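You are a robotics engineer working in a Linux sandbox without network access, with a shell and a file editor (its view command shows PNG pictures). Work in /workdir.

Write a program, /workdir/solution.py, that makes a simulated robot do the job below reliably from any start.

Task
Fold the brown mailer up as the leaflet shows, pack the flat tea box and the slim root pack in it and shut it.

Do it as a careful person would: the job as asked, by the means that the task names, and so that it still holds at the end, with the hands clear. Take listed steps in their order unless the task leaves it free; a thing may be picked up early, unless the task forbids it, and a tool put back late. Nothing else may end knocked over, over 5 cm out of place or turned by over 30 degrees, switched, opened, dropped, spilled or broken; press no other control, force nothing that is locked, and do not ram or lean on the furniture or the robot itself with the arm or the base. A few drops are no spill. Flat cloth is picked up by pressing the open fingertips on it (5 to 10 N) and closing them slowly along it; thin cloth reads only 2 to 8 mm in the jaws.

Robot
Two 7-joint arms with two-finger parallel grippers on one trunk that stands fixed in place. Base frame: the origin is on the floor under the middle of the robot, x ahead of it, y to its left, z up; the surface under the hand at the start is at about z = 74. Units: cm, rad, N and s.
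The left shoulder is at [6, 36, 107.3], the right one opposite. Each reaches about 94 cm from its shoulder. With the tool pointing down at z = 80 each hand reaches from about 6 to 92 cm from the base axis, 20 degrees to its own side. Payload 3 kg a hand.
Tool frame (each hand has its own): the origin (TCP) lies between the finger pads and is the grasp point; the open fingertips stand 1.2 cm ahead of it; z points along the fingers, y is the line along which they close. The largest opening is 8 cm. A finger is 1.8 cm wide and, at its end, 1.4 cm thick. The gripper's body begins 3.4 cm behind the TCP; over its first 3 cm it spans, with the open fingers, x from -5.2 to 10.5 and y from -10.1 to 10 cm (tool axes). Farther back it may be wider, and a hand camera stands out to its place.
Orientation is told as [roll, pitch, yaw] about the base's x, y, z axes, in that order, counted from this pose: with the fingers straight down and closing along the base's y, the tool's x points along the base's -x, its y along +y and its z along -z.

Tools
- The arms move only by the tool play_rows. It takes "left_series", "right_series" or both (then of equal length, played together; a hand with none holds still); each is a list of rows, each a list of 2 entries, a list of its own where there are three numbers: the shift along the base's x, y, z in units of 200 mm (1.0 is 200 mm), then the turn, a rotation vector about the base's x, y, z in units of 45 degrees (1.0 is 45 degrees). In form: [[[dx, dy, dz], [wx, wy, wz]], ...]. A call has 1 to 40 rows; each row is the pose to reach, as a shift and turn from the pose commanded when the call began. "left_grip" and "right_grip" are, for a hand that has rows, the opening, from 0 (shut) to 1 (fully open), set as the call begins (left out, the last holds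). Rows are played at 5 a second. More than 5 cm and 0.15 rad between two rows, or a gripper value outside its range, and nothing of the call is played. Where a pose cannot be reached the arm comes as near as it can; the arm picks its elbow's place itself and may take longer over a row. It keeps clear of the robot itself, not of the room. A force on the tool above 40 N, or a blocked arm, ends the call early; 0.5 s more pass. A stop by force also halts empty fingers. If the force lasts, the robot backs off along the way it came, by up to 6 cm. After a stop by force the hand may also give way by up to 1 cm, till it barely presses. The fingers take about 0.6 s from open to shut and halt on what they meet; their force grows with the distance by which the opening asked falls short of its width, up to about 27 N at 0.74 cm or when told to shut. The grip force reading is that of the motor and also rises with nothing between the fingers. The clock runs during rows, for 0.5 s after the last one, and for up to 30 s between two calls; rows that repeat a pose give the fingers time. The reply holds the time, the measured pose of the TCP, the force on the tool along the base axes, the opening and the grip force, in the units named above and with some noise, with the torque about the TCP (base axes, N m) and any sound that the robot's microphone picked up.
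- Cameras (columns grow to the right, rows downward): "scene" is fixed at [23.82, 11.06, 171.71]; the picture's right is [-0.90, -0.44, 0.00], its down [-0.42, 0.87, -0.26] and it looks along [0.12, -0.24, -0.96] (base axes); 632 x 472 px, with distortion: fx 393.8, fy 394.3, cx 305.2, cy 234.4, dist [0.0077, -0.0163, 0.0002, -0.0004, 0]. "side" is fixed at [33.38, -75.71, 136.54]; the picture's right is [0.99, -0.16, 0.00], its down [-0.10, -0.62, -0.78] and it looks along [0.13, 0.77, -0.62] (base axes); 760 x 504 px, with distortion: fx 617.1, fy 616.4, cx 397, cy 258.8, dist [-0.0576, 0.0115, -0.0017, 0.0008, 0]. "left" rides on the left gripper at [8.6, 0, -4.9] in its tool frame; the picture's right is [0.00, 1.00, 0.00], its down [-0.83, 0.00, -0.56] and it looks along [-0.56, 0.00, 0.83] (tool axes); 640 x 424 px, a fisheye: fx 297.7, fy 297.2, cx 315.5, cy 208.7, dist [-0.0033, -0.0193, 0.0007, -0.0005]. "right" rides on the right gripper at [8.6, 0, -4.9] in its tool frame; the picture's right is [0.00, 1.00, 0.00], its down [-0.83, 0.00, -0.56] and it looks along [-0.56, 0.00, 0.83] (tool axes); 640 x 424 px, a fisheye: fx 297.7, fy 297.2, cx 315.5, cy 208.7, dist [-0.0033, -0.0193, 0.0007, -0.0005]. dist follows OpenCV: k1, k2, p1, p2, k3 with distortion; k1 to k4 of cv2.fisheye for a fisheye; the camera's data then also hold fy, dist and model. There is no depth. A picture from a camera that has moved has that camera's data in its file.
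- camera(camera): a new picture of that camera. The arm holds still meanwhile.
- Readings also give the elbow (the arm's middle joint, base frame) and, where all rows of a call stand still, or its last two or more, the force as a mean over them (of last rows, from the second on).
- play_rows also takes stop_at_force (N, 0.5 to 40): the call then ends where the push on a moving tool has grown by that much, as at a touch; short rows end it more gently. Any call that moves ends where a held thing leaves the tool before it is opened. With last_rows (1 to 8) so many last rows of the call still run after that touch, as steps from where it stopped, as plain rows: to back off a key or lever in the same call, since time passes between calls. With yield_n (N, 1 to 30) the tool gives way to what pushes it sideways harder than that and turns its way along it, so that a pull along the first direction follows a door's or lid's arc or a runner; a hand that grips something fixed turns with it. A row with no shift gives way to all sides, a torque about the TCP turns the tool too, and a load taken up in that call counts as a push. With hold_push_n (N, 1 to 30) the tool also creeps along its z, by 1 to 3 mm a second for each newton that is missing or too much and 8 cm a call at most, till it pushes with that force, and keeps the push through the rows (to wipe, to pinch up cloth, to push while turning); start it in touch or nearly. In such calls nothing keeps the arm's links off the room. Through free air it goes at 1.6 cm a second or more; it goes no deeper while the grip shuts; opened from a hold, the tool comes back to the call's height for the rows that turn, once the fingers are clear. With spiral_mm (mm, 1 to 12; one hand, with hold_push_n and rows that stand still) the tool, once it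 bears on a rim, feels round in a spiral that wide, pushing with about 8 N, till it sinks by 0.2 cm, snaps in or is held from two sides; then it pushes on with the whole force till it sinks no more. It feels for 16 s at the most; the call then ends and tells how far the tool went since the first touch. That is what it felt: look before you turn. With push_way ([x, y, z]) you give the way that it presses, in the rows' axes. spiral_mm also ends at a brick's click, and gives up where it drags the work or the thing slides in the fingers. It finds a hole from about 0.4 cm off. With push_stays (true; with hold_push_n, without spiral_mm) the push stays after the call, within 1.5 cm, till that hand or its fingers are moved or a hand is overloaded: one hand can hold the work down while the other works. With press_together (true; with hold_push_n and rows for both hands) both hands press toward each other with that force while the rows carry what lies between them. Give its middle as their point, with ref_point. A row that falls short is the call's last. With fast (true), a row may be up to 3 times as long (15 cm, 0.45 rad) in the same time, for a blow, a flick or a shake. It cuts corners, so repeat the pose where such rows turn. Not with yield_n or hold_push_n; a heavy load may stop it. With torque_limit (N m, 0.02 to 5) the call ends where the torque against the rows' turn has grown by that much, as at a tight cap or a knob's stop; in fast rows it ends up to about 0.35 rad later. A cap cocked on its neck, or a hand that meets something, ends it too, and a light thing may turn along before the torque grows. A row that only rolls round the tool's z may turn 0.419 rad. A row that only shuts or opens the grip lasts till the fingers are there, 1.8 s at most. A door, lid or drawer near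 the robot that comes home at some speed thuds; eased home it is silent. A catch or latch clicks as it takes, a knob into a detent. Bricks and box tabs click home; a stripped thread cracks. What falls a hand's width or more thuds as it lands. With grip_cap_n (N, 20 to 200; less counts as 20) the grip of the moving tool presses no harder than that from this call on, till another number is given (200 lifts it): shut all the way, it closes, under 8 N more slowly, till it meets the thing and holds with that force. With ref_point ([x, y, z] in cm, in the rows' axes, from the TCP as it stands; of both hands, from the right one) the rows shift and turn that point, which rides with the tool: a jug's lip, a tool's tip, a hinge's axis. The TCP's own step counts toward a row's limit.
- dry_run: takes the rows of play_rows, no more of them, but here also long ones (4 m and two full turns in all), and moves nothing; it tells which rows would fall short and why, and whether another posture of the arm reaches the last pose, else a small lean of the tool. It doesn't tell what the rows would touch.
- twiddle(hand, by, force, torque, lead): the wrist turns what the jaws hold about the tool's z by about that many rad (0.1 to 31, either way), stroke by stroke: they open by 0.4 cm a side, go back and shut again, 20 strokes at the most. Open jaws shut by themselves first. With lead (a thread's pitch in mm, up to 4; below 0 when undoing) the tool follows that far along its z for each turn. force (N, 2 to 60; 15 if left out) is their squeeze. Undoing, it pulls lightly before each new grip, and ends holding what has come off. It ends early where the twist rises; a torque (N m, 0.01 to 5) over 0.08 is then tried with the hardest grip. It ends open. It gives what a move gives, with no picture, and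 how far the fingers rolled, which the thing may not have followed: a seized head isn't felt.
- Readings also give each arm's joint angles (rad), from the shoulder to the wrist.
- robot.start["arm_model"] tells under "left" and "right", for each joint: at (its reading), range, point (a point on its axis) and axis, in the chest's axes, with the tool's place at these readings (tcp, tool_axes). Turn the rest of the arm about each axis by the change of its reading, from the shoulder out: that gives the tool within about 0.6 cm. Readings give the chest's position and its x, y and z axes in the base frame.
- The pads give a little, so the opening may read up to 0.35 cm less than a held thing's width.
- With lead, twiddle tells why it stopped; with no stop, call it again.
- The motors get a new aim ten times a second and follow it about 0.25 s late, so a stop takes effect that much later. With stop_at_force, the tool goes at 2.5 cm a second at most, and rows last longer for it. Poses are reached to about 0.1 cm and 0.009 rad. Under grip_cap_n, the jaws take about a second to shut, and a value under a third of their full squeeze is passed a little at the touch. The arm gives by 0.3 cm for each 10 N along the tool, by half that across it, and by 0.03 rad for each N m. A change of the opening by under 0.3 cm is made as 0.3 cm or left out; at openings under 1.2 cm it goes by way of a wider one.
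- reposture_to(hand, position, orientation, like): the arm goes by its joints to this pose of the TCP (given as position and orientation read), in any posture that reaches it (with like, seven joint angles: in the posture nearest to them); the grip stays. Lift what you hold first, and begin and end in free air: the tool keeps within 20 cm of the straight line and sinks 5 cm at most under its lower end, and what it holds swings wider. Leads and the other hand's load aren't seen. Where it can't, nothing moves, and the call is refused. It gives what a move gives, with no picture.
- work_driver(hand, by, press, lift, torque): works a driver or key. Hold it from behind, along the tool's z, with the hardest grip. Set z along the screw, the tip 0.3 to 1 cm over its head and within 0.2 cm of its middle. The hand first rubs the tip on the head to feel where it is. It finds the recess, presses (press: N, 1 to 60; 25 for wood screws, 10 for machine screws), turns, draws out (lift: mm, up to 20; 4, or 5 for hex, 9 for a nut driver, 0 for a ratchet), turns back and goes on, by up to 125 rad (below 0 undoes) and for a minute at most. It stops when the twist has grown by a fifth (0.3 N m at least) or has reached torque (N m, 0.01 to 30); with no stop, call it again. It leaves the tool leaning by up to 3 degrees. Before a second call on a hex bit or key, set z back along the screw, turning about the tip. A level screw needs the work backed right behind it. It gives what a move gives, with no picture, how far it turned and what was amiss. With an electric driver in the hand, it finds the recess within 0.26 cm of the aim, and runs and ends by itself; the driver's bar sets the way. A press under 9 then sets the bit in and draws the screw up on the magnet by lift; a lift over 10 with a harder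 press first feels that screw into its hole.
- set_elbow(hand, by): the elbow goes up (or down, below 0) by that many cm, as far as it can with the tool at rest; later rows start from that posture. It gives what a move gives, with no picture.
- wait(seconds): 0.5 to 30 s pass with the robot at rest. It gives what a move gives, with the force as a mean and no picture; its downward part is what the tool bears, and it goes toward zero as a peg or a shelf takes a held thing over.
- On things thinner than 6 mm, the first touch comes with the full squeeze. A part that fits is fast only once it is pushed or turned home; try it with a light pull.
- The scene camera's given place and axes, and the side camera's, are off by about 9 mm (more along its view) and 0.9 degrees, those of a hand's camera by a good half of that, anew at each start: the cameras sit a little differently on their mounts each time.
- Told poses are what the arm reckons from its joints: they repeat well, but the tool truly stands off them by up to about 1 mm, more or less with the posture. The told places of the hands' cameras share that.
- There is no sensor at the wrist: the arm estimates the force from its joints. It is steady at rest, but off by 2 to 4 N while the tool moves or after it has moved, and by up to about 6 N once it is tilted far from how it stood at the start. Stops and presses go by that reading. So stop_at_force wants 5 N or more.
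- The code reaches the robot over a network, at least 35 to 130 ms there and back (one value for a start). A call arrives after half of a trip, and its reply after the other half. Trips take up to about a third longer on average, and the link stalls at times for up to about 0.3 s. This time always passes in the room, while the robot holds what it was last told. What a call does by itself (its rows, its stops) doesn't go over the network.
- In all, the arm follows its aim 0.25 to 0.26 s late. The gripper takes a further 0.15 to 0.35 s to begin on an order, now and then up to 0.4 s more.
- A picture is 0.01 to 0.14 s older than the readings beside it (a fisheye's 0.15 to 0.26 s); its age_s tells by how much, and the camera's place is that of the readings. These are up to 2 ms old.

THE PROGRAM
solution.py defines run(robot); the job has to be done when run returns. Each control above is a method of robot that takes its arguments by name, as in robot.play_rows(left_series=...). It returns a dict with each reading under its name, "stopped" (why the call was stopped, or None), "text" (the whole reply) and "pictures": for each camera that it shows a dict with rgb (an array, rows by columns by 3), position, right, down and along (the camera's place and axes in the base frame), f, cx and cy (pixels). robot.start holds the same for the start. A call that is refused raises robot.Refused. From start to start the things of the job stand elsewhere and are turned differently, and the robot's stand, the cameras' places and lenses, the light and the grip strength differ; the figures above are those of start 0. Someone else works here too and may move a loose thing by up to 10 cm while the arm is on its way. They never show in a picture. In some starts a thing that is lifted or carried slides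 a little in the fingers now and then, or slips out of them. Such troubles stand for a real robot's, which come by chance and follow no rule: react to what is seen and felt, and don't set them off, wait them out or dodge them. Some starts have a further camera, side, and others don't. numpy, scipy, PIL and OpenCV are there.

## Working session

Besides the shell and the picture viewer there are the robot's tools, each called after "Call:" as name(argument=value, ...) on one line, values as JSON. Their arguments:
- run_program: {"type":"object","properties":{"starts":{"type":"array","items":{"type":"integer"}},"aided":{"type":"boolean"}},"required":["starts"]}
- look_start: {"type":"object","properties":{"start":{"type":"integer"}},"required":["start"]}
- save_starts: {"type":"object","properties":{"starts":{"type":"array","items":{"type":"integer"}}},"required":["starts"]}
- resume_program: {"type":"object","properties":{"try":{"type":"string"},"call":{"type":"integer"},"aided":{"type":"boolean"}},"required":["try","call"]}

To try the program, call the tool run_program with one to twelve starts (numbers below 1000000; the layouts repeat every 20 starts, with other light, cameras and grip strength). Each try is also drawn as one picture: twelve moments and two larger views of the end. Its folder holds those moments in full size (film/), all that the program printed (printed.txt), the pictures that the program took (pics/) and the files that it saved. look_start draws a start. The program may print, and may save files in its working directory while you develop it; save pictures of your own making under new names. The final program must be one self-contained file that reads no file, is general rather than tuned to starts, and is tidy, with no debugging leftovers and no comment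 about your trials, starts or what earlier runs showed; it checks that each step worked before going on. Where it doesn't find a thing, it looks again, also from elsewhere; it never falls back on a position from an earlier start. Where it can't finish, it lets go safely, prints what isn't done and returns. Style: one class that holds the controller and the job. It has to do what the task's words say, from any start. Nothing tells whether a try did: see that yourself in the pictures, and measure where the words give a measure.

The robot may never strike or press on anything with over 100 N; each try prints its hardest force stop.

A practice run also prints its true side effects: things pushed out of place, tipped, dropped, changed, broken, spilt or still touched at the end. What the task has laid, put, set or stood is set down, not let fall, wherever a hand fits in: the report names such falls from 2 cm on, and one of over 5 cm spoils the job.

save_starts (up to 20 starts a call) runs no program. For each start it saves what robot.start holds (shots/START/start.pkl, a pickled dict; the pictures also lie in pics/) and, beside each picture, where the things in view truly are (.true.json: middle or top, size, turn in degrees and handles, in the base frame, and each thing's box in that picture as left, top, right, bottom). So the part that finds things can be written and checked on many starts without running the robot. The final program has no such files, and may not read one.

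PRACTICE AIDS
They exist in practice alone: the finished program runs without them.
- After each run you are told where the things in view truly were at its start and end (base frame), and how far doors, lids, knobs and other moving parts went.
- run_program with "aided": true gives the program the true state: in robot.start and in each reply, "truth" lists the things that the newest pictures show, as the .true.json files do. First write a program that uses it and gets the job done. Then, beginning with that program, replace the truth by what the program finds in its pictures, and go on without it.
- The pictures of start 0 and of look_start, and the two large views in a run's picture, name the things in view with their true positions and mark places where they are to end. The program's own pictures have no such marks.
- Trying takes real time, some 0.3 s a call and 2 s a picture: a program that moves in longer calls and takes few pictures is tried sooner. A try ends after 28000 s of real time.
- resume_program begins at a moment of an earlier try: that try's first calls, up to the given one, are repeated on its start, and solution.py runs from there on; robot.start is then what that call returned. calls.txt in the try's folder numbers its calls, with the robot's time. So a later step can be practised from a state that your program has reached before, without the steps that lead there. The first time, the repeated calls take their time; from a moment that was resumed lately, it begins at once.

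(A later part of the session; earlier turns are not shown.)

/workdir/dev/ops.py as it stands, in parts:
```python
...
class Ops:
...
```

View /workdir/runs/046_start5/film.png

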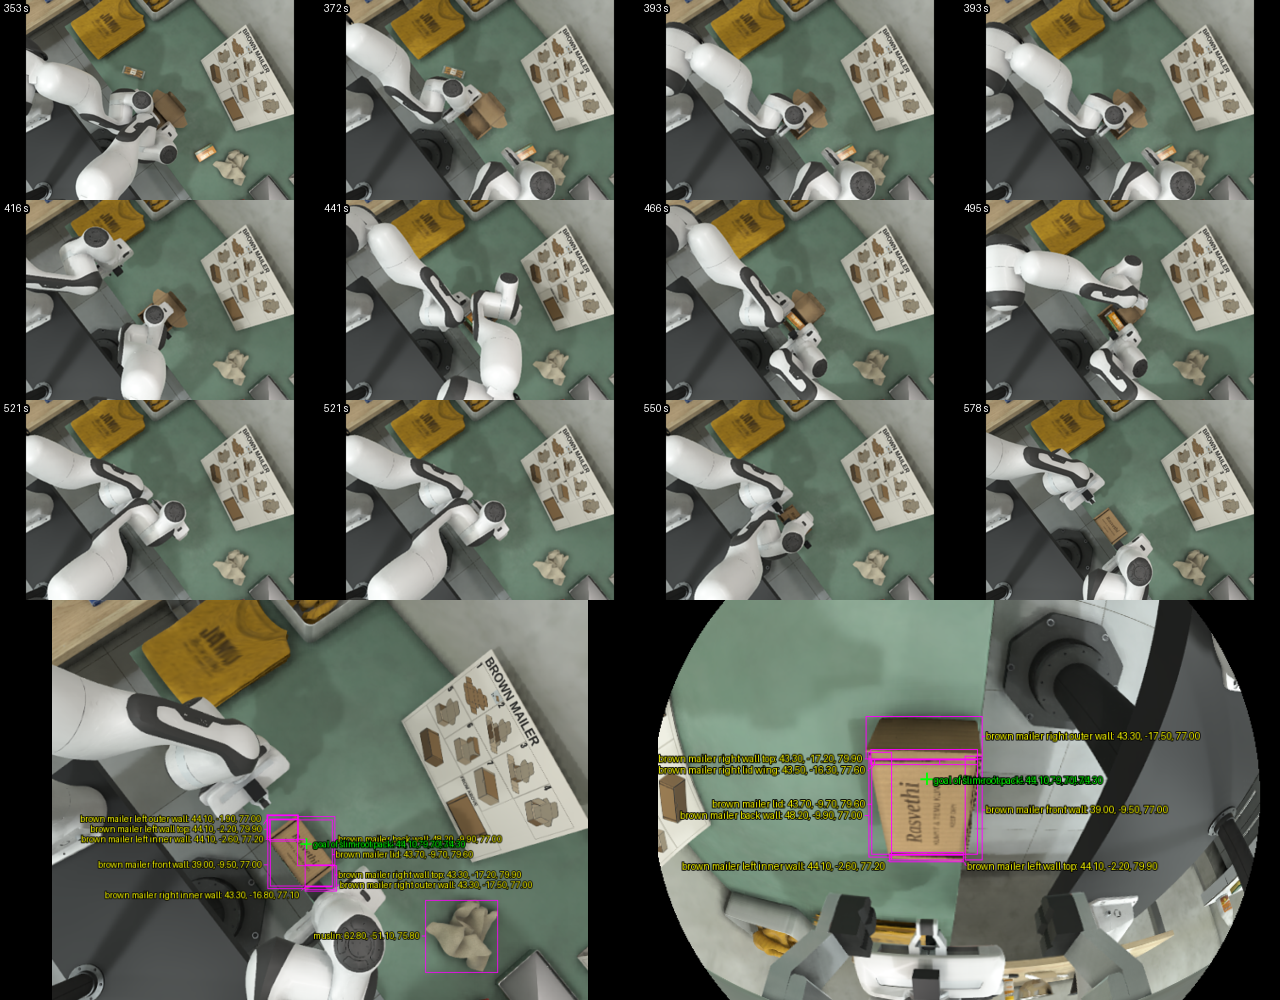

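```bash
cd /workdir
cp dev/ops.py dev/ops_046.py
```

```text
(no output)
```

```bash
cd /workdir && ls && ls dev && cat dev/lib.py
```

```text
dev
mk.sh
pics
runs
shots
solution.py
start0
v
c1.py
c2.py
calls.sh
chain.py
e1.py
e10.py
e11.py
e12.py
e13.py
e14.py
e15.py
e16.py
e17.py
e18.py
e19.py
e2.py
e20.py
e21.py
e22.py
e23.py
e24.py
e25.py
e3.py
e4.py
e5.py
e6.py
e7.py
e8.py
e9.py
edge0.py
edges.py
geo.py
k1.py
k2.py
kin.py
lib.py
model.py
mont.py
ops.py
ops_046.py
import numpy as np, pickle, math
from scipy.spatial.transform import Rotation as Rot, Slerp
np.set_printoptions(precision=2,suppress=True,linewidth=200)
R0=np.diag([-1.,1,-1])
def rx(a): return Rot.from_euler('x',a,degrees=True).as_matrix()
def ry(a): return Rot.from_euler('y',a,degrees=True).as_matrix()
def rz(a): return Rot.from_euler('z',a,degrees=True).as_matrix()
def V(*a): return np.array(a,float)
def split(h,p,R):
    up=-R[:,2]; ax=np.cross([0,0,1],up); n=np.linalg.norm(ax); lean=ax/max(n,1e-9)*np.arctan2(n,up[2])
    T=Rot.from_rotvec(-lean).as_matrix()@R@R0
    mid=np.arctan2(p[1]-(36 if h=='left' else -36),p[0]-6)-np.pi/4
    return V(lean[0],lean[1],mid+(np.arctan2(T[1,0],T[0,0])-mid+np.pi)%(2*np.pi)-np.pi)
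def join(u): return Rot.from_rotvec([u[0],u[1],0]).as_matrix()@rz(np.degrees(u[2]))@R0
def back(q,s): return (q[0]-s*q[1][:,2],q[1])
HULL=np.array([(x,y,z) for X,Y,Z in (((-2.1,2.1),(-9.7,9.7),(-4.3,-12)),((7.6,10.2),(-1.8,1.8),(-4.9,)),((11.2,),(-1.8,1.8),(-6.3,-8.5)),((-5.2,),(-1.8,1.8),(-4.5,-9.2))) for x in X for y in Y for z in Z])
BOXES=np.array([((-1,1),(-1.5,1.5),(-3.4,1.22)),((-1.9,1.9),(-9,9),(-4.3,-3.4)),((-2.1,2.1),(-10.1,10.1),(-12,-4.2)),((-5.2,-2),(-1.8,1.8),(-9.2,-4.5)),((7.6,11),(-1.8,1.8),(-8.5,-4.9)),((3,8),(-.7,.7),(-10,-7.3)),((-4.2,4.2),(-4.2,4.2),(-29,-11))],float)
PTS=np.concatenate([np.stack(np.meshgrid(*[np.linspace(a,b,int((b-a)/1.5)+2) for a,b in B]),-1).reshape(-1,3) for B in BOXES])
def gap(a,b):
    q=(PTS@a[1].T+a[0]-b[0])@b[1]; d=np.abs(q[:,None]-BOXES.mean(2))-(BOXES[...,1]-BOXES[...,0])/2
    return (np.linalg.norm(np.maximum(d,0),axis=2)+np.minimum(d.max(2),0)).min()
class Dev:
    floor=0.0
    def __init__(s,robot):
        s.r=robot; s.s=robot.start; s.cmd={}; s.T={}
        for h in ('left','right'): s.sync(h)
        s.upd()
    def upd(s):
        for t in s.s.get('truth') or []: s.T[t['name'].replace('brown mailer ','')]=t
    def pose(s,h):
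        return V(*s.s[h+'_position']), Rot.from_euler('xyz',s.s[h+'_orientation']).as_matrix()@R0
    def sync(s,h): s.cmd[h]=s.pose(h)
    def F(s,h): return V(*s.s[h+'_contact_force'])
    def extra(s):
        return [l for l in s.s['text'].split('\n') if not l.startswith(('left_','right_','chest','t:','left joints','right joints'))]
    def path(s,paths,grips={},v=3.0,w=0.145,hold=0,**kw):
        n=max(len(p) for p in paths.values())
        P={h:[s.cmd[h]]+list(p)+[p[-1]]*(n-len(p)) for h,p in paths.items()}
        out={h:[] for h in P}
        for i in range(n):
            k=1; U={}
            for h in P:
                (a,A),(b,B)=P[h][i],P[h][i+1]
                U[h]=split(h,a,A),split(h,b,B)
                if Rot.from_matrix(B@A.T).magnitude()<0.5: U[h][1][2]=U[h][0][2]+(U[h][1][2]-U[h][0][2]+np.pi)%(2*np.pi)-np.pi
                du=U[h][1]-U[h][0]
                k=max(k,math.ceil(np.linalg.norm(b-a)/v-1e-6),math.ceil((np.linalg.norm(du[:2])+abs(du[2]))/w-1e-6))
            for h in P:
                (a,A),(b,B)=P[h][i],P[h][i+1]
                for j in range(1,k+1): out[h].append((a+(b-a)*j/k,join(U[h][0]+(U[h][1]-U[h][0])*j/k)))
        for h in out:
            low=min(p[2]+(HULL@R[2]).min() for p,R in out[h])-74
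            if low<s.floor: raise Exception(f'{h} hull low {low:.1f}')
        g=min(min(gap(a,b),gap(b,a)) for a,b in zip(*[out.get(k,[s.cmd[k]]*len(out[h])) for k in ('left','right')]))
        if g<0.3: print('   GAP',round(g,1))
        for h in out: out[h]+=[out[h][-1]]*hold
        N=len(out[h])
        for i in range(0,N,24):
            a=dict(kw)
            for h in out:
                p0,A=s.cmd[h]
                a[h+'_series']=[[((p-p0)/20).tolist(),(Rot.from_matrix(B@A.T).as_rotvec()/(np.pi/4)).tolist()] for p,B in out[h][i:i+24]]
                if h in grips: a[h+'_grip']=grips[h]/8
            s.s=s.r.play_rows(**a)
            for h in out: s.cmd[h]=out[h][i:i+24][-1]
            e=s.extra()
            e=[l[:110] for l in e if 'as much as was asked' not in l and 'stops so far' not in l]
            if e: print('   >>',s.s['t'],e)
            if s.s['stopped'] or 'hold_push_n' in kw:
                for h in out: s.sync(h)
                if s.s['stopped'] and 'passed its limit' in s.s['text']: raise Exception('overload')
                if s.s['stopped']: return False
            else:
                for h in out:
                    d=np.linalg.norm(s.pose(h)[0]-s.cmd[h][0])
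                    if d>1.6: print('   short',h,round(d,2)); s.sync(h); return False
        return True
    def go(s,h,p=None,R=None,grip=None,d=None,**kw):
        p=s.cmd[h][0] if p is None else p
        if d is not None: p=p+d
        R=s.cmd[h][1] if R is None else R
        return s.path({h:[(p,R)]},{} if grip is None else {h:grip},**kw)
    def look(s,c='scene'):
        s.s={**s.s,**s.r.camera(camera=c)}; s.upd(); return s.s['pictures'][c]
    def angles(s,tag='',cams=('scene',)):
        seen={}
        for c in cams:
            s.look(c)
            for t in s.s.get('truth') or []: seen[t['name'].replace('brown mailer ','')]=t
        m=seen.get('brown mailer',{})
        ab=lambda k:''.join(w[0] for w in k.split()).upper()
        print(tag,'t',s.s['t'],m.get('centre'),m.get('yaw'),'tilt',m.get('tilt'),' '.join(f"{ab(k)}={t['now']:.0f}" for k,t in sorted(seen.items()) if abs(t.get('now',0))>0.9))
    def frame(s):
        m=s.T['brown mailer']; s.M=rz(m['yaw']); s.o=V(m['centre'][0],m['centre'][1],74)
    def W(s,*p): return s.o+s.M@V(*p)
    def L(s,p): return s.M.T@(p-s.o)
    FLAT={'back wall':(0,7.5),'front wall':(0,-7.5),'left back ear':(-9.49,7.35),'right back ear':(9.49,7.35),'left front ear':(-9.49,-7.35),'right front ear':(9.49,-7.35),'left inner wall':(-16.99,0),'right inner wall':(16.99,0),'left lid wing':(-8.75,14.82),'right lid wing':(8.75,14.82),'left outer wall':(-10.7,0),'right outer wall':(10.7,0),'lid':(0,14.84),'tuck flap':(0,21.79),'brown mailer':(0,0),'left wall top':(-13.89,0),'right wall top':(13.89,0)}
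    def fitflat(s):
        ks=[k for k in s.FLAT if k in s.T]
        A=np.array([s.FLAT[k] for k in ks]); B=np.array([s.T[k]['centre'][:2] for k in ks])
        a=A-A.mean(0); b=B-B.mean(0)
        yaw=np.degrees(np.arctan2((a[:,0]*b[:,1]-a[:,1]*b[:,0]).sum(),(a*b).sum()))
        s.M=rz(yaw); s.o=V(*(B.mean(0)-s.M[:2,:2]@A.mean(0)),74)
        print('fit',s.o,round(yaw,2),len(ks))
    def O(s,cam,tx=0,ty=0):
        """tool pointing down, camera toward direction cam (deg in mailer frame), then tilted about mailer X, Y"""
        return s.M@rx(tx)@ry(ty)@rz(cam+180)@R0
    def ang(s,tag,cams=('right',),h=None):
        seen={}
        for c in cams:
            s.look(c)
            for t in s.s.get('truth') or []: seen[t['name'].replace('brown mailer ','')]=t
        m=seen.get('brown mailer')
        ab=lambda k:''.join(w[0] for w in k.split()).upper()
        print(tag,'' if m is None else f"{s.L(V(*m['centre']))} y{m['yaw']:.0f} t{m['tilt']}",' '.join(f"{ab(k)}={t['now']:.0f}" for k,t in sorted(seen.items()) if abs(t.get('now',0))>1.4),'' if h is None else f"F{np.round(s.M.T@s.F(h))}")
def resumed(robot):
    st=robot.wait(seconds=0.5); robot.start={**robot.start,**st}
    return Dev(robot)
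```

```bash
cd /workdir && cat dev/ops.py
```

```text
def cs(a): return np.cos(np.radians(a)),np.sin(np.radians(a))
class Ops:
    def __init__(s,d): s.d=d
    def fw(s,f,side=-1,x=4.5,lean=20,r=3.9):
        d=s.d; c,n=cs(f)
        return d.W(side*x,-4.66-r*c,.15+r*n),d.O(0 if side>0 else 180,90-f,side*lean)
    def ear(s,e,w,side=1,z=2.0):
        lean=np.interp(e,[35,60,90],[28,15,5]); d=s.d; R=d.O(0 if side>0 else 180,0,side*lean); c,n=cs(e)
        r=np.interp(e,[0,45,90,140],[3.2,2.7,2.8,3.3]); k=.15+1.4*abs(c)
        y=4.66+(.05 if w<0 else .4)
        return d.W(side*(7.48+r*c+k*n),w*(y-r*n+k*c),z)-1.22*R[:,2]+.9*R[:,0],R
    def inner(s,x,z,lam,g,side=1):
        d=s.d; R=d.O(-90,0,side*lam); c,n=cs(lam); k=g/2+1.4
        return d.W(side*(x+k*c),0,z-k*n)-1.22*R[:,2],R
    def outer(s,x,z,lam,g,side=1):
        d=s.d; R=d.O(-90,0,side*lam); c,n=cs(lam); k=-g/2
        return d.W(side*(x+k*c),0,z-k*n)-1.22*R[:,2],R
    def rolled(s,pose,a,side,piv):
        d=s.d; c=d.W(-side*piv,0,0); Q=d.M@ry(-side*a)@d.M.T
        return c+Q@(pose[0]-c),Q@pose[1]
    def pin(s,o,p,i,side=1,at=3.9):
        d=s.d; e=lambda a:V(side*cs(a)[0],0,cs(a)[1])
        return d.W(*(V(side*7.84,0,.15)+5.69*e(o)+.69*e(o+p)+at*e(o+p+i))),d.O(-90,0,side*(90-o-p-i))
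    def crease(s,side,hold,rep,piv=20):
        d=s.d; h,o=('right','left') if side>0 else ('left','right'); g=5; A=440/(20+piv)
        U=lambda x,z,l=50,g=g:s.outer(x,z,l,g,side); P=lambda *a:s.pin(*a,side=side)
        def move(st,grip=None,dz=0,**kw):
            d.path({h:[s.rolled(q,a*A,side,piv) for q,a in st],o:[s.rolled((hold[0]-V(0,0,dz),hold[1]),a*A,side,piv) for q,a in st]},{} if grip is None else {h:grip},**kw)
        move([(U(23,9,38),0),(U(23,5,42),.5),(U(22,-1.5),1)],g); rep('roll')
        move([(U(18.3,-1.3),1),(U(16.9,.9),.9),(U(16.2,2.5),.75)],v=1,hold=1); rep('hem')
        move([(P(5,22,13),.75)],0,v=.5,hold=3); rep('pinch'); print(d.s[h+'_width'])
        move([(P(12,28,15),0)],v=1,hold=1); rep('12')
        for a in ((22,24,12),(35,18,10),(50,12,8),(70,5,5),(91,-3,0)):
            move([(P(*a),0)],dz=.3,v=1,hold=1); rep(a)
        d.r.wait(seconds=4)
        move([(P(70,5,3),0),(P(50,10,5),0)],hold=1); d.go(h,grip=4,hold=3); d.path({h:[back(P(50,10,5),4.5)]}); rep('rest')
    def drag(s,side,rep):
        d=s.d; h='right' if side>0 else 'left'; R=d.O(0 if side>0 else 180,0,5*side)
        tip=lambda x,y,z:(d.W(side*x,y,z)-1.22*R[:,2],R)
        d.path({h:[tip(13,2,14),tip(7.9,3.6,12)]},{h:0})
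        d.path({h:[tip(7.9,3.6,6.3)]},v=2)
        d.path({h:[tip(7.9,3.6,5.6),tip(7.9,2.6,5.5),tip(7.9,1.8,5.45)]},v=.3); rep('drag')
        o='left' if side>0 else 'right'; H=lambda y,z,t=0:(d.W(-side*5,y,z+.17)-1.22*d.O(180 if side>0 else 0,t,-side*27)[:,2],d.O(180 if side>0 else 0,t,-side*27))
        d.path({o:[s.fw(83,-side)]}); d.go(o,grip=2,hold=3); d.path({o:[back(s.fw(83,-side),4)]}); rep('let')
        d.path({o:[H(-.5,6.8,3)]},{o:8},hold=2)
        d.path({o:[H(-.5,6.2,3),H(.3,6.2,3)]},v=.2); rep('fw'); print(d.M.T@d.F(o))
        d.path({o:[H(.3,5.5,1.2)]},v=.2); rep('both'); print(d.M.T@d.F(o),d.M.T@V(*d.s[o+'_ft_torque']))
        d.path({h:[tip(7.9,2.2,7),tip(8,2.6,12)]})
    def roll(s,side,rep):
        d=s.d; h='right' if side>0 else 'left'; g=4
        U=lambda x,z,l,g=g:s.outer(x,z,l,g,side)
        d.path({h:[U(23,12,25),U(24,3.2,30)]},{h:g}); rep('start')
        d.path({h:[U(19,3.2,33),U(14,4.2,38),U(11.5,4.6,38),U(9.5,4.6,38),U(8.25,3.8,38)]},v=1,hold=1); rep('over')
        d.path({h:[U(8.1,3.2,16),U(8.1,2.2,6)]},v=.5,hold=1); rep('down')
        d.path({h:[U(8.05,2,0,2.2)]},{h:2.2},hold=1); rep('g2')
        for g in (1.6,1.15):
            d.path({h:[U(8.03,2,0,g)]},{h:g},hold=3); rep(g); print(d.s[h+'_width'])
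        for z in (1.5,1.3,1.1):
            d.path({h:[U(8.03,z,0,1.15)]},hold=1); rep(z)
        d.go(h,grip=3.5,hold=3); d.go(h,d=V(0,0,8)); rep('done')
    def ears(s,side,rep):
        d=s.d; h='right' if side>0 else 'left'
        for w in (-1,1):
            ear=lambda e:s.ear(e,w,side)
            p,R=ear(0); p=p+d.M@V(0,w*1.6,0); q=p+d.M@V(3*side,0,0)
            d.path({h:[(q+V(0,0,9),R),(q,R),(p,R)]+[ear(e) for e in range(0,61,15)]},{h:0},v=2)
            d.path({h:[ear(e) for e in range(70,141,10)]},hold=2); d.r.wait(seconds=4); rep('e140')
            d.path({h:[ear(e) for e in (120,105,90,70)]+[(ear(70)[0]+d.M@V(3*side,0,0),R)]},hold=2); rep('rest')
    def lidframe(s,pose,gam):
        d=s.d; Q=d.M@rx(gam)@d.M.T
        return d.W(0,4.7,5.83)+Q@(pose[0]-d.o),Q@pose[1]
    def wing(s,side,rep,top=155):
        d=s.d; h='right' if side>0 else 'left'
        def P(w,gam,tx=0,at=3.7,off=(0,0)):
            c,n=cs(w); return s.lidframe((d.W(side*(6.7+at*c+off[0]),5.2,at*n+off[1]),d.O(-90,0,side*(90-w))@ry(-tx)),gam)
        def U(w,lam,g,at=3.0,gam=-39,tx=20):
            c,n=cs(w); R=d.O(-90,0,side*lam)@ry(-tx)
            p=d.W(side*(6.7+at*c+.15*n),5.0,at*n-.15*c)-1.22*R[:,2]+side*g/2*R[:,1]-.9*R[:,0]
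            return s.lidframe((p,R),gam)
        d.path({h:[P(55,6,off=(7,8)),P(50,6,off=(6,-1.8)),P(45,6,off=(.5,-1.8))]},{h:5},v=2); rep('in')
        d.path({h:[P(45,3)]},{h:0},hold=4); rep('pinch'); print(d.s[h+'_width'])
        d.path({h:[P(60,0,5),P(80,0,10),P(95,-10,15),P(105,-25,20),P(108,-38,20)]},v=1,hold=1); rep('down')
        d.path({h:[U(108,-18,2)]},{h:2},hold=3); rep('open')
        d.path({h:[U(110,0,4)]},{h:4},hold=2); rep('open2')
        for w,lam in ((120,15),(135,20),(145,20),(top,20)):
            d.path({h:[U(w,lam,4)]},v=.5,hold=1); rep(w)
        d.r.wait(seconds=4)
        d.path({h:[U(130,20,4),U(130,20,4,gam=-20,tx=10),U(120,20,4,gam=0,tx=0),U(100,20,4,gam=12,tx=0),U(70,20,4,gam=10,tx=0)]},v=1,hold=1); rep('rest')
        d.path({h:[back(d.cmd[h],6)]})
    def rimpress(s,side=-1):
        d=s.d; h='right' if side>0 else 'left'; R=d.O(0 if side>0 else 180,0,45*side)
        P=lambda z:(d.W(side*7.75,-2.5,z)-1.22*R[:,2]-.9*R[:,0],R)
        d.path({h:[back(P(10),5),P(7)]},{h:0}); d.path({h:[P(5.55)]},v=.3,hold=1); print(d.M.T@d.F(h))
    def flip(s,rep):
        d=s.d
        def P(gam,out=0):
            lean=np.interp(gam,[70,115],[25,0]); R=d.O(-90,-lean); c,n=cs(gam)
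            p=d.W(4,4.7+(9.15+out)*c,5.83+(9.15+out)*n)+2*R[:,2] if gam<60 else d.W(4,4.7+7*c+.15*n,5.83+7*n-.15*c)
            return p-1.22*R[:,2]-.9*R[:,0],R
        d.path({'right':[back(P(5,2.5),10),P(5,2.5)]},{'right':0}); rep('behind')
        for a in ((5,20,35),(50,65,80),(95,110),(120,128),(135,)):
            d.path({'right':[P(g) for g in a]},v=1,hold=1); rep(a)
        d.r.wait(seconds=4)
        d.path({'right':[P(120),P(105),back(P(105),6)]},v=1); rep('rest')
    def shut(s,rep):
        d=s.d
        def P(al,t,a,b):
            C=V(4.68-8.97*cs(al)[0],5.83+8.97*cs(al)[1]); u=V(*cs(-al)); v=V(*cs(180-al+t))
            B=C+a*u+.15*V(-u[1],u[0]); F=C+b*v+.15*V(v[1],-v[0]); e=B-F
            R=d.O(0,np.degrees(np.arctan2(e[1],e[0])),10)
            return (d.W(2.5,*(B+F)/2)-1.22*R[:,2]-.9*R[:,0],R),np.linalg.norm(e)
        q,g=P(66,72,2.3,3); d.path({'right':[back(q,4)]},{'right':g+1}); d.path({'right':[q]},v=1,hold=1); rep('on')
        for w in ((56,80,2.4,3),(50,95,2.6,2.9),(46,106,2.8,2.8),(42,115,3.1,2.7),(33,117,3.6,2.6),(24,112,4.2,2.3)):
            q,g=P(*w); d.path({'right':[q]},{'right':g},v=.4,hold=2); rep(w)
        R=d.O(0,0,10); B=lambda y,z:(d.W(1,y-3,z)-1.22*R[:,2]-.9*R[:,0],R)
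        d.path({'right':[B(.3,7.7)]},{'right':6},v=.3,hold=2); rep('wide')
        for y,z in ((0,7),(-1,6.5),(-2.5,6.2),(-3,6),(-3,5.8),(-3,5.5)):
            d.path({'right':[B(y,z)]},v=.4,hold=1); rep((y,z))
            if z==7: d.path({'left':[back(d.cmd['left'],8)]})
        d.go('right',d=V(0,0,1),v=.3); d.go('right',d=V(0,0,9)); rep('free')
```

```bash
cd /workdir && for f in e7 e13 e14 e16 chain; do echo "#### $f"; cat dev/$f.py; done
```

```text
#### e7
def run(robot):
    d=Dev(robot); d.fitflat(); W=d.W; O=d.O
    key=tuple(d.T['brown mailer']['centre'][:2]); ex,eyaw=EDGES[key]; full=key==(37.9,-2.7)
    Mg=rz(eyaw-90); e0=V(ex,0,74); og=e0+Mg[:,0]*((d.o-e0)@Mg[:,0])+Mg[:,1]*7.3
    d.path({'left':[(W(-10.7,0,12),O(180))],'right':[(W(25,0,22),O(-90))]},{'left':6.4,'right':0})
    d.go('left',W(-10.7,0,2.2))
    d.go('left',d=V(0,0,-2),stop_at_force=6,v=0.3)
    d.go('left',hold=3,hold_push_n=12)
    z=d.cmd['left'][0][2]-74
    d.o,d.M=og,Mg
    d.go('left',W(-10.7,0,z),O(180),v=0.8,w=0.04,hold_push_n=12)
    d.go('left',d=V(0,0,3)); d.go('left',W(-12,5,18),O(135))
    d.T={}; d.look('left'); d.look('right'); print('goal',og,eyaw-90); d.fitflat()
    d.path({'left':[(W(-3,3,12),O(90,-33)),(W(0,2.3,2.5),O(90,-33))]})
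    d.go('left',d=V(0,0,-3),stop_at_force=8,v=0.3)
    d.go('left',hold=6,hold_push_n=25,push_way=[0,0,-1],push_stays=True)
    Rr=O(-90,33)
    def tip(y,z): return (W(2.8,y,z)+Rr[:,0]*0.9-Rr[:,2]*1.22,Rr)
    def tip(y,z): return (W(2.8,y,z)-Rr[:,0]*(-0.9)-Rr[:,2]*1.22,Rr)
    def arc(a,r): return tip(-4.66-r*np.cos(np.radians(a)),0.15+r*np.sin(np.radians(a)))
    def rep(tag):
        q=d.L(d.pose('right')[0]-tip(0,0)[0]+d.o); y=-q[1]-4.66; z=q[2]-0.15
        d.T.pop('front wall',0); d.look('right')
        print(tag,'finger r %.2f a %.1f'%(np.hypot(y,z),np.degrees(np.arctan2(z,y))),'FW',d.T.get('front wall',{}).get('now'),d.M.T@d.F('right'),d.L(V(*d.T['brown mailer']['centre'])),d.T['brown mailer']['tilt'])
    d.path({'right':[tip(-11.5,8),tip(-11.5,-1.2),tip(-9.8,-1.2)]},v=2)
    rr=lambda a: np.interp(a,[-15,0,25,60],[5.3,5.1,4.9,4.3])
    d.path({'right':[arc(a,rr(a)) for a in np.linspace(-15,90,18)]},hold=3); rep('90')
    d.path({'right':[arc(a,rr(a)) for a in np.linspace(90,140,8)]},hold=3); robot.wait(seconds=5); rep('140')
    d.path({'right':[arc(a,rr(a)) for a in np.linspace(140,50,8)]},hold=3); rep('rest')
    if not full: return
    for b in (60,35,10):
        d.path({'right':[arc(50,8.5),arc(100,8.5)]})
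        Rr=O(-90,15)
        def arc2(a,r): p,R=arc(a,r); return p-R[:,0]*1.8,R
        d.path({'right':[arc2(100,8),arc2(95,4.8)]+[arc2(a,4.8) for a in np.linspace(95,b,8)]},hold=3); robot.wait(seconds=5); rep('rev')
        d.path({'right':[arc2(a,4.8) for a in np.linspace(b,95,8)]+[arc2(100,8.5)]},hold=3); rep('rest')
    d.go('right',d=V(0,0,10)); d.go('right',V(45,-22,92),rz(0)@R0)
    d.go('left',d=V(0,0,12)); d.go('left',V(45,12,92),rx(-56)@rz(-90)@R0)
    for yaw,g in ((0,0),(90,4)):
        d.go('right',V(45,-14,92),rz(yaw)@R0,grip=g,hold=4); d.look('left')
        print('pose',d.pose('right'))
    d.go('left',V(45,30,105),R0)
    for a in (45,55,65):
        d.go('right',V(58,-18,84),rx(a)@rz(-90)@R0,grip=0)
        d.go('right',V(58,-18,73),stop_at_force=5,v=0.4)
        p,Rm=d.pose('right'); print(a,'h',round(p[2]-74,2),'down in tool',-Rm[2],d.s['right_joint angles'])
        d.go('right',d=V(0,0,6))
#### e13
def run(robot):
    d=resumed(robot); W=d.W; O=d.O
    d.M=rz(-90.03); d.o=V(46.82,-8.9,74)+d.M@V(0.2,0.28,0)
    def C(*w,**k):
        r,l,_=chain(*w,**k); return (W(*r[0]),d.M@r[1]),(W(*l[0]),d.M@l[1])
    d.path({'left':[(W(0,6,14),O(90,-20)),(W(-6,0,16),O(180))],'right':[(W(3,-10,12),O(-90,20)),(V(45,-36,100),R0)]},{'right':8})
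    r,_=C(0,0,79,0,0,0)
    d.path({'left':[back(r,8),r]},{'left':4}); d.go('left',grip=0,hold=4)
    d.path({'left':[C(10,4,70,0,0,0)[0]]})
    d.M=rz(180); d.o=V(48.5,-1,74)
    r,l=C(18,16,53,0,0,0)
    d.path({'left':[C(10,10,60,0,0,0)[0],r]})
    d.path({'right':[back(l,7)]}); d.ang('offer',('scene','right')); tk=d.L(V(*d.T['tuck flap']['centre'])); print(tk)
    al=np.degrees(np.arctan2(tk[2]-16.15,tk[1]+4.66))
    last=(al,16,35+al,0,0,0,0,0); r,l=C(*last)
    d.path({'right':[back(l,6),l]}); d.go('right',grip=0,hold=4); print(d.s['left_width'],d.s['right_width'])
    def to(*ws,wait=0):
        nonlocal last
        P=[]
        for w in ws:
            n=int(np.abs(V(*w)-V(*last)).max()/6)+1
            P+=[C(*x) for x in np.linspace(last,w,n+1)[1:]]; last=w
        d.path({'left':[p[0] for p in P],'right':[p[1] for p in P]},hold=2)
        if wait: d.s={**d.s,**robot.wait(seconds=wait)}
        d.ang(last[:6],('scene','side'),h='right')
    to((25,16,52,0,0,-20,0,0),(35,16,60,0,-30,-30,0,0),(45,16,70,0,-60,0,0,0),(45,16,70,20,-90,20,0,0),(30,8,70,25,-85,50,0,0),wait=2)
    to((10,2,70,35,-70,60,0,0),(0,0,70,50,-70,65,10,5))
    to((0,0,70,75,-75,60,20,10))
    to((0,0,70,100,-80,60,25,20))
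    to((0,0,70,125,-95,50,25,20))
    to((0,0,70,146,-105,45,25,20),wait=5)
    to((0,0,70,75,-80,80,25,15),(0,0,70,65,-90,132,25,5),wait=4)
    to((0,0,70,82,-60,70,0,0))
#### e14
def run(robot):
    d=resumed(robot); W=d.W; O=d.O
    d.M=rz(180); d.o=V(48.5,-1,74)
    def C(*w,**k):
        r,l,_=chain(*w,**k); return (W(*r[0]),d.M@r[1]),(W(*l[0]),d.M@l[1])
    last=(15.5,16,50.5,0,0,0,0,0); hands=['left','right']
    def to(*ws,wait=0):
        nonlocal last
        P=[]
        for w in ws:
            n=int(np.abs(V(*w)-V(*last)).max()/6)+1
            P+=[C(*x) for x in np.linspace(last,w,n+1)[1:]]; last=w
        d.path({h:[p[h=='right'] for p in P] for h in hands},hold=2)
        if wait: d.s={**d.s,**robot.wait(seconds=wait)}
        d.ang(last[:6],('scene','side'),h='right')
    to((25,16,50,0,0,-18,0,0),(33,16,58,-5,-20,-3,0,0))
    to((40,16,70,-7,-50,30,0,0),(40,13,80,-7,-85,90,0,0),(35,8,88,-7,-95,128,0,0),wait=4)
    to((10,3,75,0,-30,100,0,0),(0,0.1,78,10,-16,92,0,0))
    r,_=C(*last); d.go('left',grip=3,hold=3)
    H=O(-90,10)
    d.path({'left':[back(r,6),(W(0,-4,11),H)]}); d.go('left',grip=0,hold=1); d.path({'left':[(W(0,-2.3,2.3),H)]})
    d.go('left',d=V(0,0,-2),stop_at_force=8,v=0.3)
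    d.go('left',hold=6,hold_push_n=28,push_way=[0,0,-1],push_stays=True)
    hands=['right']
    to((0,0,70,20,-32,85,0,0))
    to((0,0,70,50,-65,80,0,0))
    to((0,0,70,90,-90,65,0,0))
    to((0,0,70,120,-105,55,0,0))
    to((0,0,70,143,-113,45,0,0),wait=5)
    to((0,0,70,90,-125,105,0,0),wait=4)
    to((0,0,70,80,-70,70,0,0))
    d.go('right',grip=4,hold=3); d.path({'right':[back(C(*last)[1],8)]}); d.ang('free',('scene','side','right'))
#### e16
def run(robot):
    d=resumed(robot); W=d.W; O=d.O; k=Ops(d)
    d.M=rz(180); d.o=V(48.6,-1.2,74)
    d.path({'left':[k.fw(79)]},v=2); d.go('left',grip=0,hold=4)
    P=[]
    for a in np.linspace(180,270,10):
        d.M=rz(a); d.o=V(48.6-(a-180)/90*2,-1.2-(a-180)/90*8,74); P.append(k.fw(88))
    d.path({'left':P},w=0.1,hold=1); d.ang('A',('scene','side'))
    for w in (-1,1):
        ear=lambda e:k.ear(e,w)
        p,R=ear(0); p=p+d.M@V(0,w*1.6,0); q=p+d.M@V(3,0,0)
        d.path({'right':[(q+V(0,0,9),R),(q,R),(p,R)]+[ear(e) for e in range(0,46,15)]},v=2,hold=1); d.ang('e45',('right','side'),'right')
        d.path({'right':[ear(e) for e in range(45,136,10)]},hold=2); robot.wait(seconds=4); d.ang('e135',('right','side'),'right')
        d.path({'right':[ear(e) for e in (120,105,90,70)]+[(ear(70)[0]+d.M@V(3,0,0),R)]},hold=2); d.ang('rest',('right','side'))
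    d.path({'right':[(W(20,0,14),R),k.inner(23,10,30,0),k.inner(23,3.6,30,0)]})
    p,R=k.fw(90); c=W(-7.84,0,0); Q=d.M@ry(-13)@d.M.T
    d.path({'left':[(c+Q@(p-c),Q@R)]},hold=2); d.ang('roll',('right','side')); print(d.L(V(*d.T['right inner wall']['centre'])))
    d.path({'right':[k.inner(17,3.6,30,0)]})
    d.path({'right':[k.inner(16,5.5,30,0)],'left':[k.fw(90)]},hold=1); d.ang('s',('right','side'))
    d.path({'right':[k.inner(14.5,6.5,33,0)]},hold=1)
    d.path({'right':[k.inner(13,7.5,35,3.5)]},{'right':3.5},hold=3); d.ang('open',('right','side'))
    d.path({'right':[k.inner(11,8.2,35,3.5),k.inner(9,8.1,35,3.5)]},v=.7,hold=1); d.ang('p1',('right','side'))
    d.path({'right':[k.outer(10,4.8,35,3.5)]},v=.7,hold=1); d.ang('p2',('right','side'),'right')
    d.path({'right':[k.outer(8.3,4.6,35,3.5)]},v=.7,hold=1); d.ang('p3',('right','side'),'right')
    d.path({'right':[k.outer(8.1,3.5,15,3.5)]},v=.5,hold=1); d.ang('p4',('right','side'),'right')
    d.path({'right':[k.outer(8.1,1.9,0,3.5)]},v=.5,hold=1); d.ang('p5',('right','side'),'right')
    for g in (2.7,2,1.4,.6):
        d.path({'right':[k.outer(8.1,1.9,0,max(g,1))]},{'right':g},hold=2); d.ang(f'g{g}',('right','side'),'right')
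    print(d.s['right_width'])
    d.go('right',grip=3.5,hold=3); d.go('right',d=V(0,0,8)); d.ang('done',('right','side'))
#### chain
def chain(al,lift,f,b,l,t,lr=0,ll=0,rf=3.0,rt=3.0,xr=-2.5,xl=1.5):
    e=lambda a:V(0,np.cos(np.radians(a)),np.sin(np.radians(a)))
    hf=V(0,-4.66,.15+lift) if al>=0 else V(0,4.66,.15+lift)-9.32*e(al)
    ht=hf+9.32*e(al)+5.68*e(al+b)+8.97*e(al+b+l)
    pf,pt=180-f+al,al+b+l+t
    o=lambda cam,tx,ty:rx(tx)@ry(ty)@rz(cam+180)@R0
    return (hf+rf*e(pf)+V(xr,0,0),o(180,pf-90,-lr)),(ht+rt*e(pt)+V(xl,0,0),o(0,pt-90,ll)),hf
```

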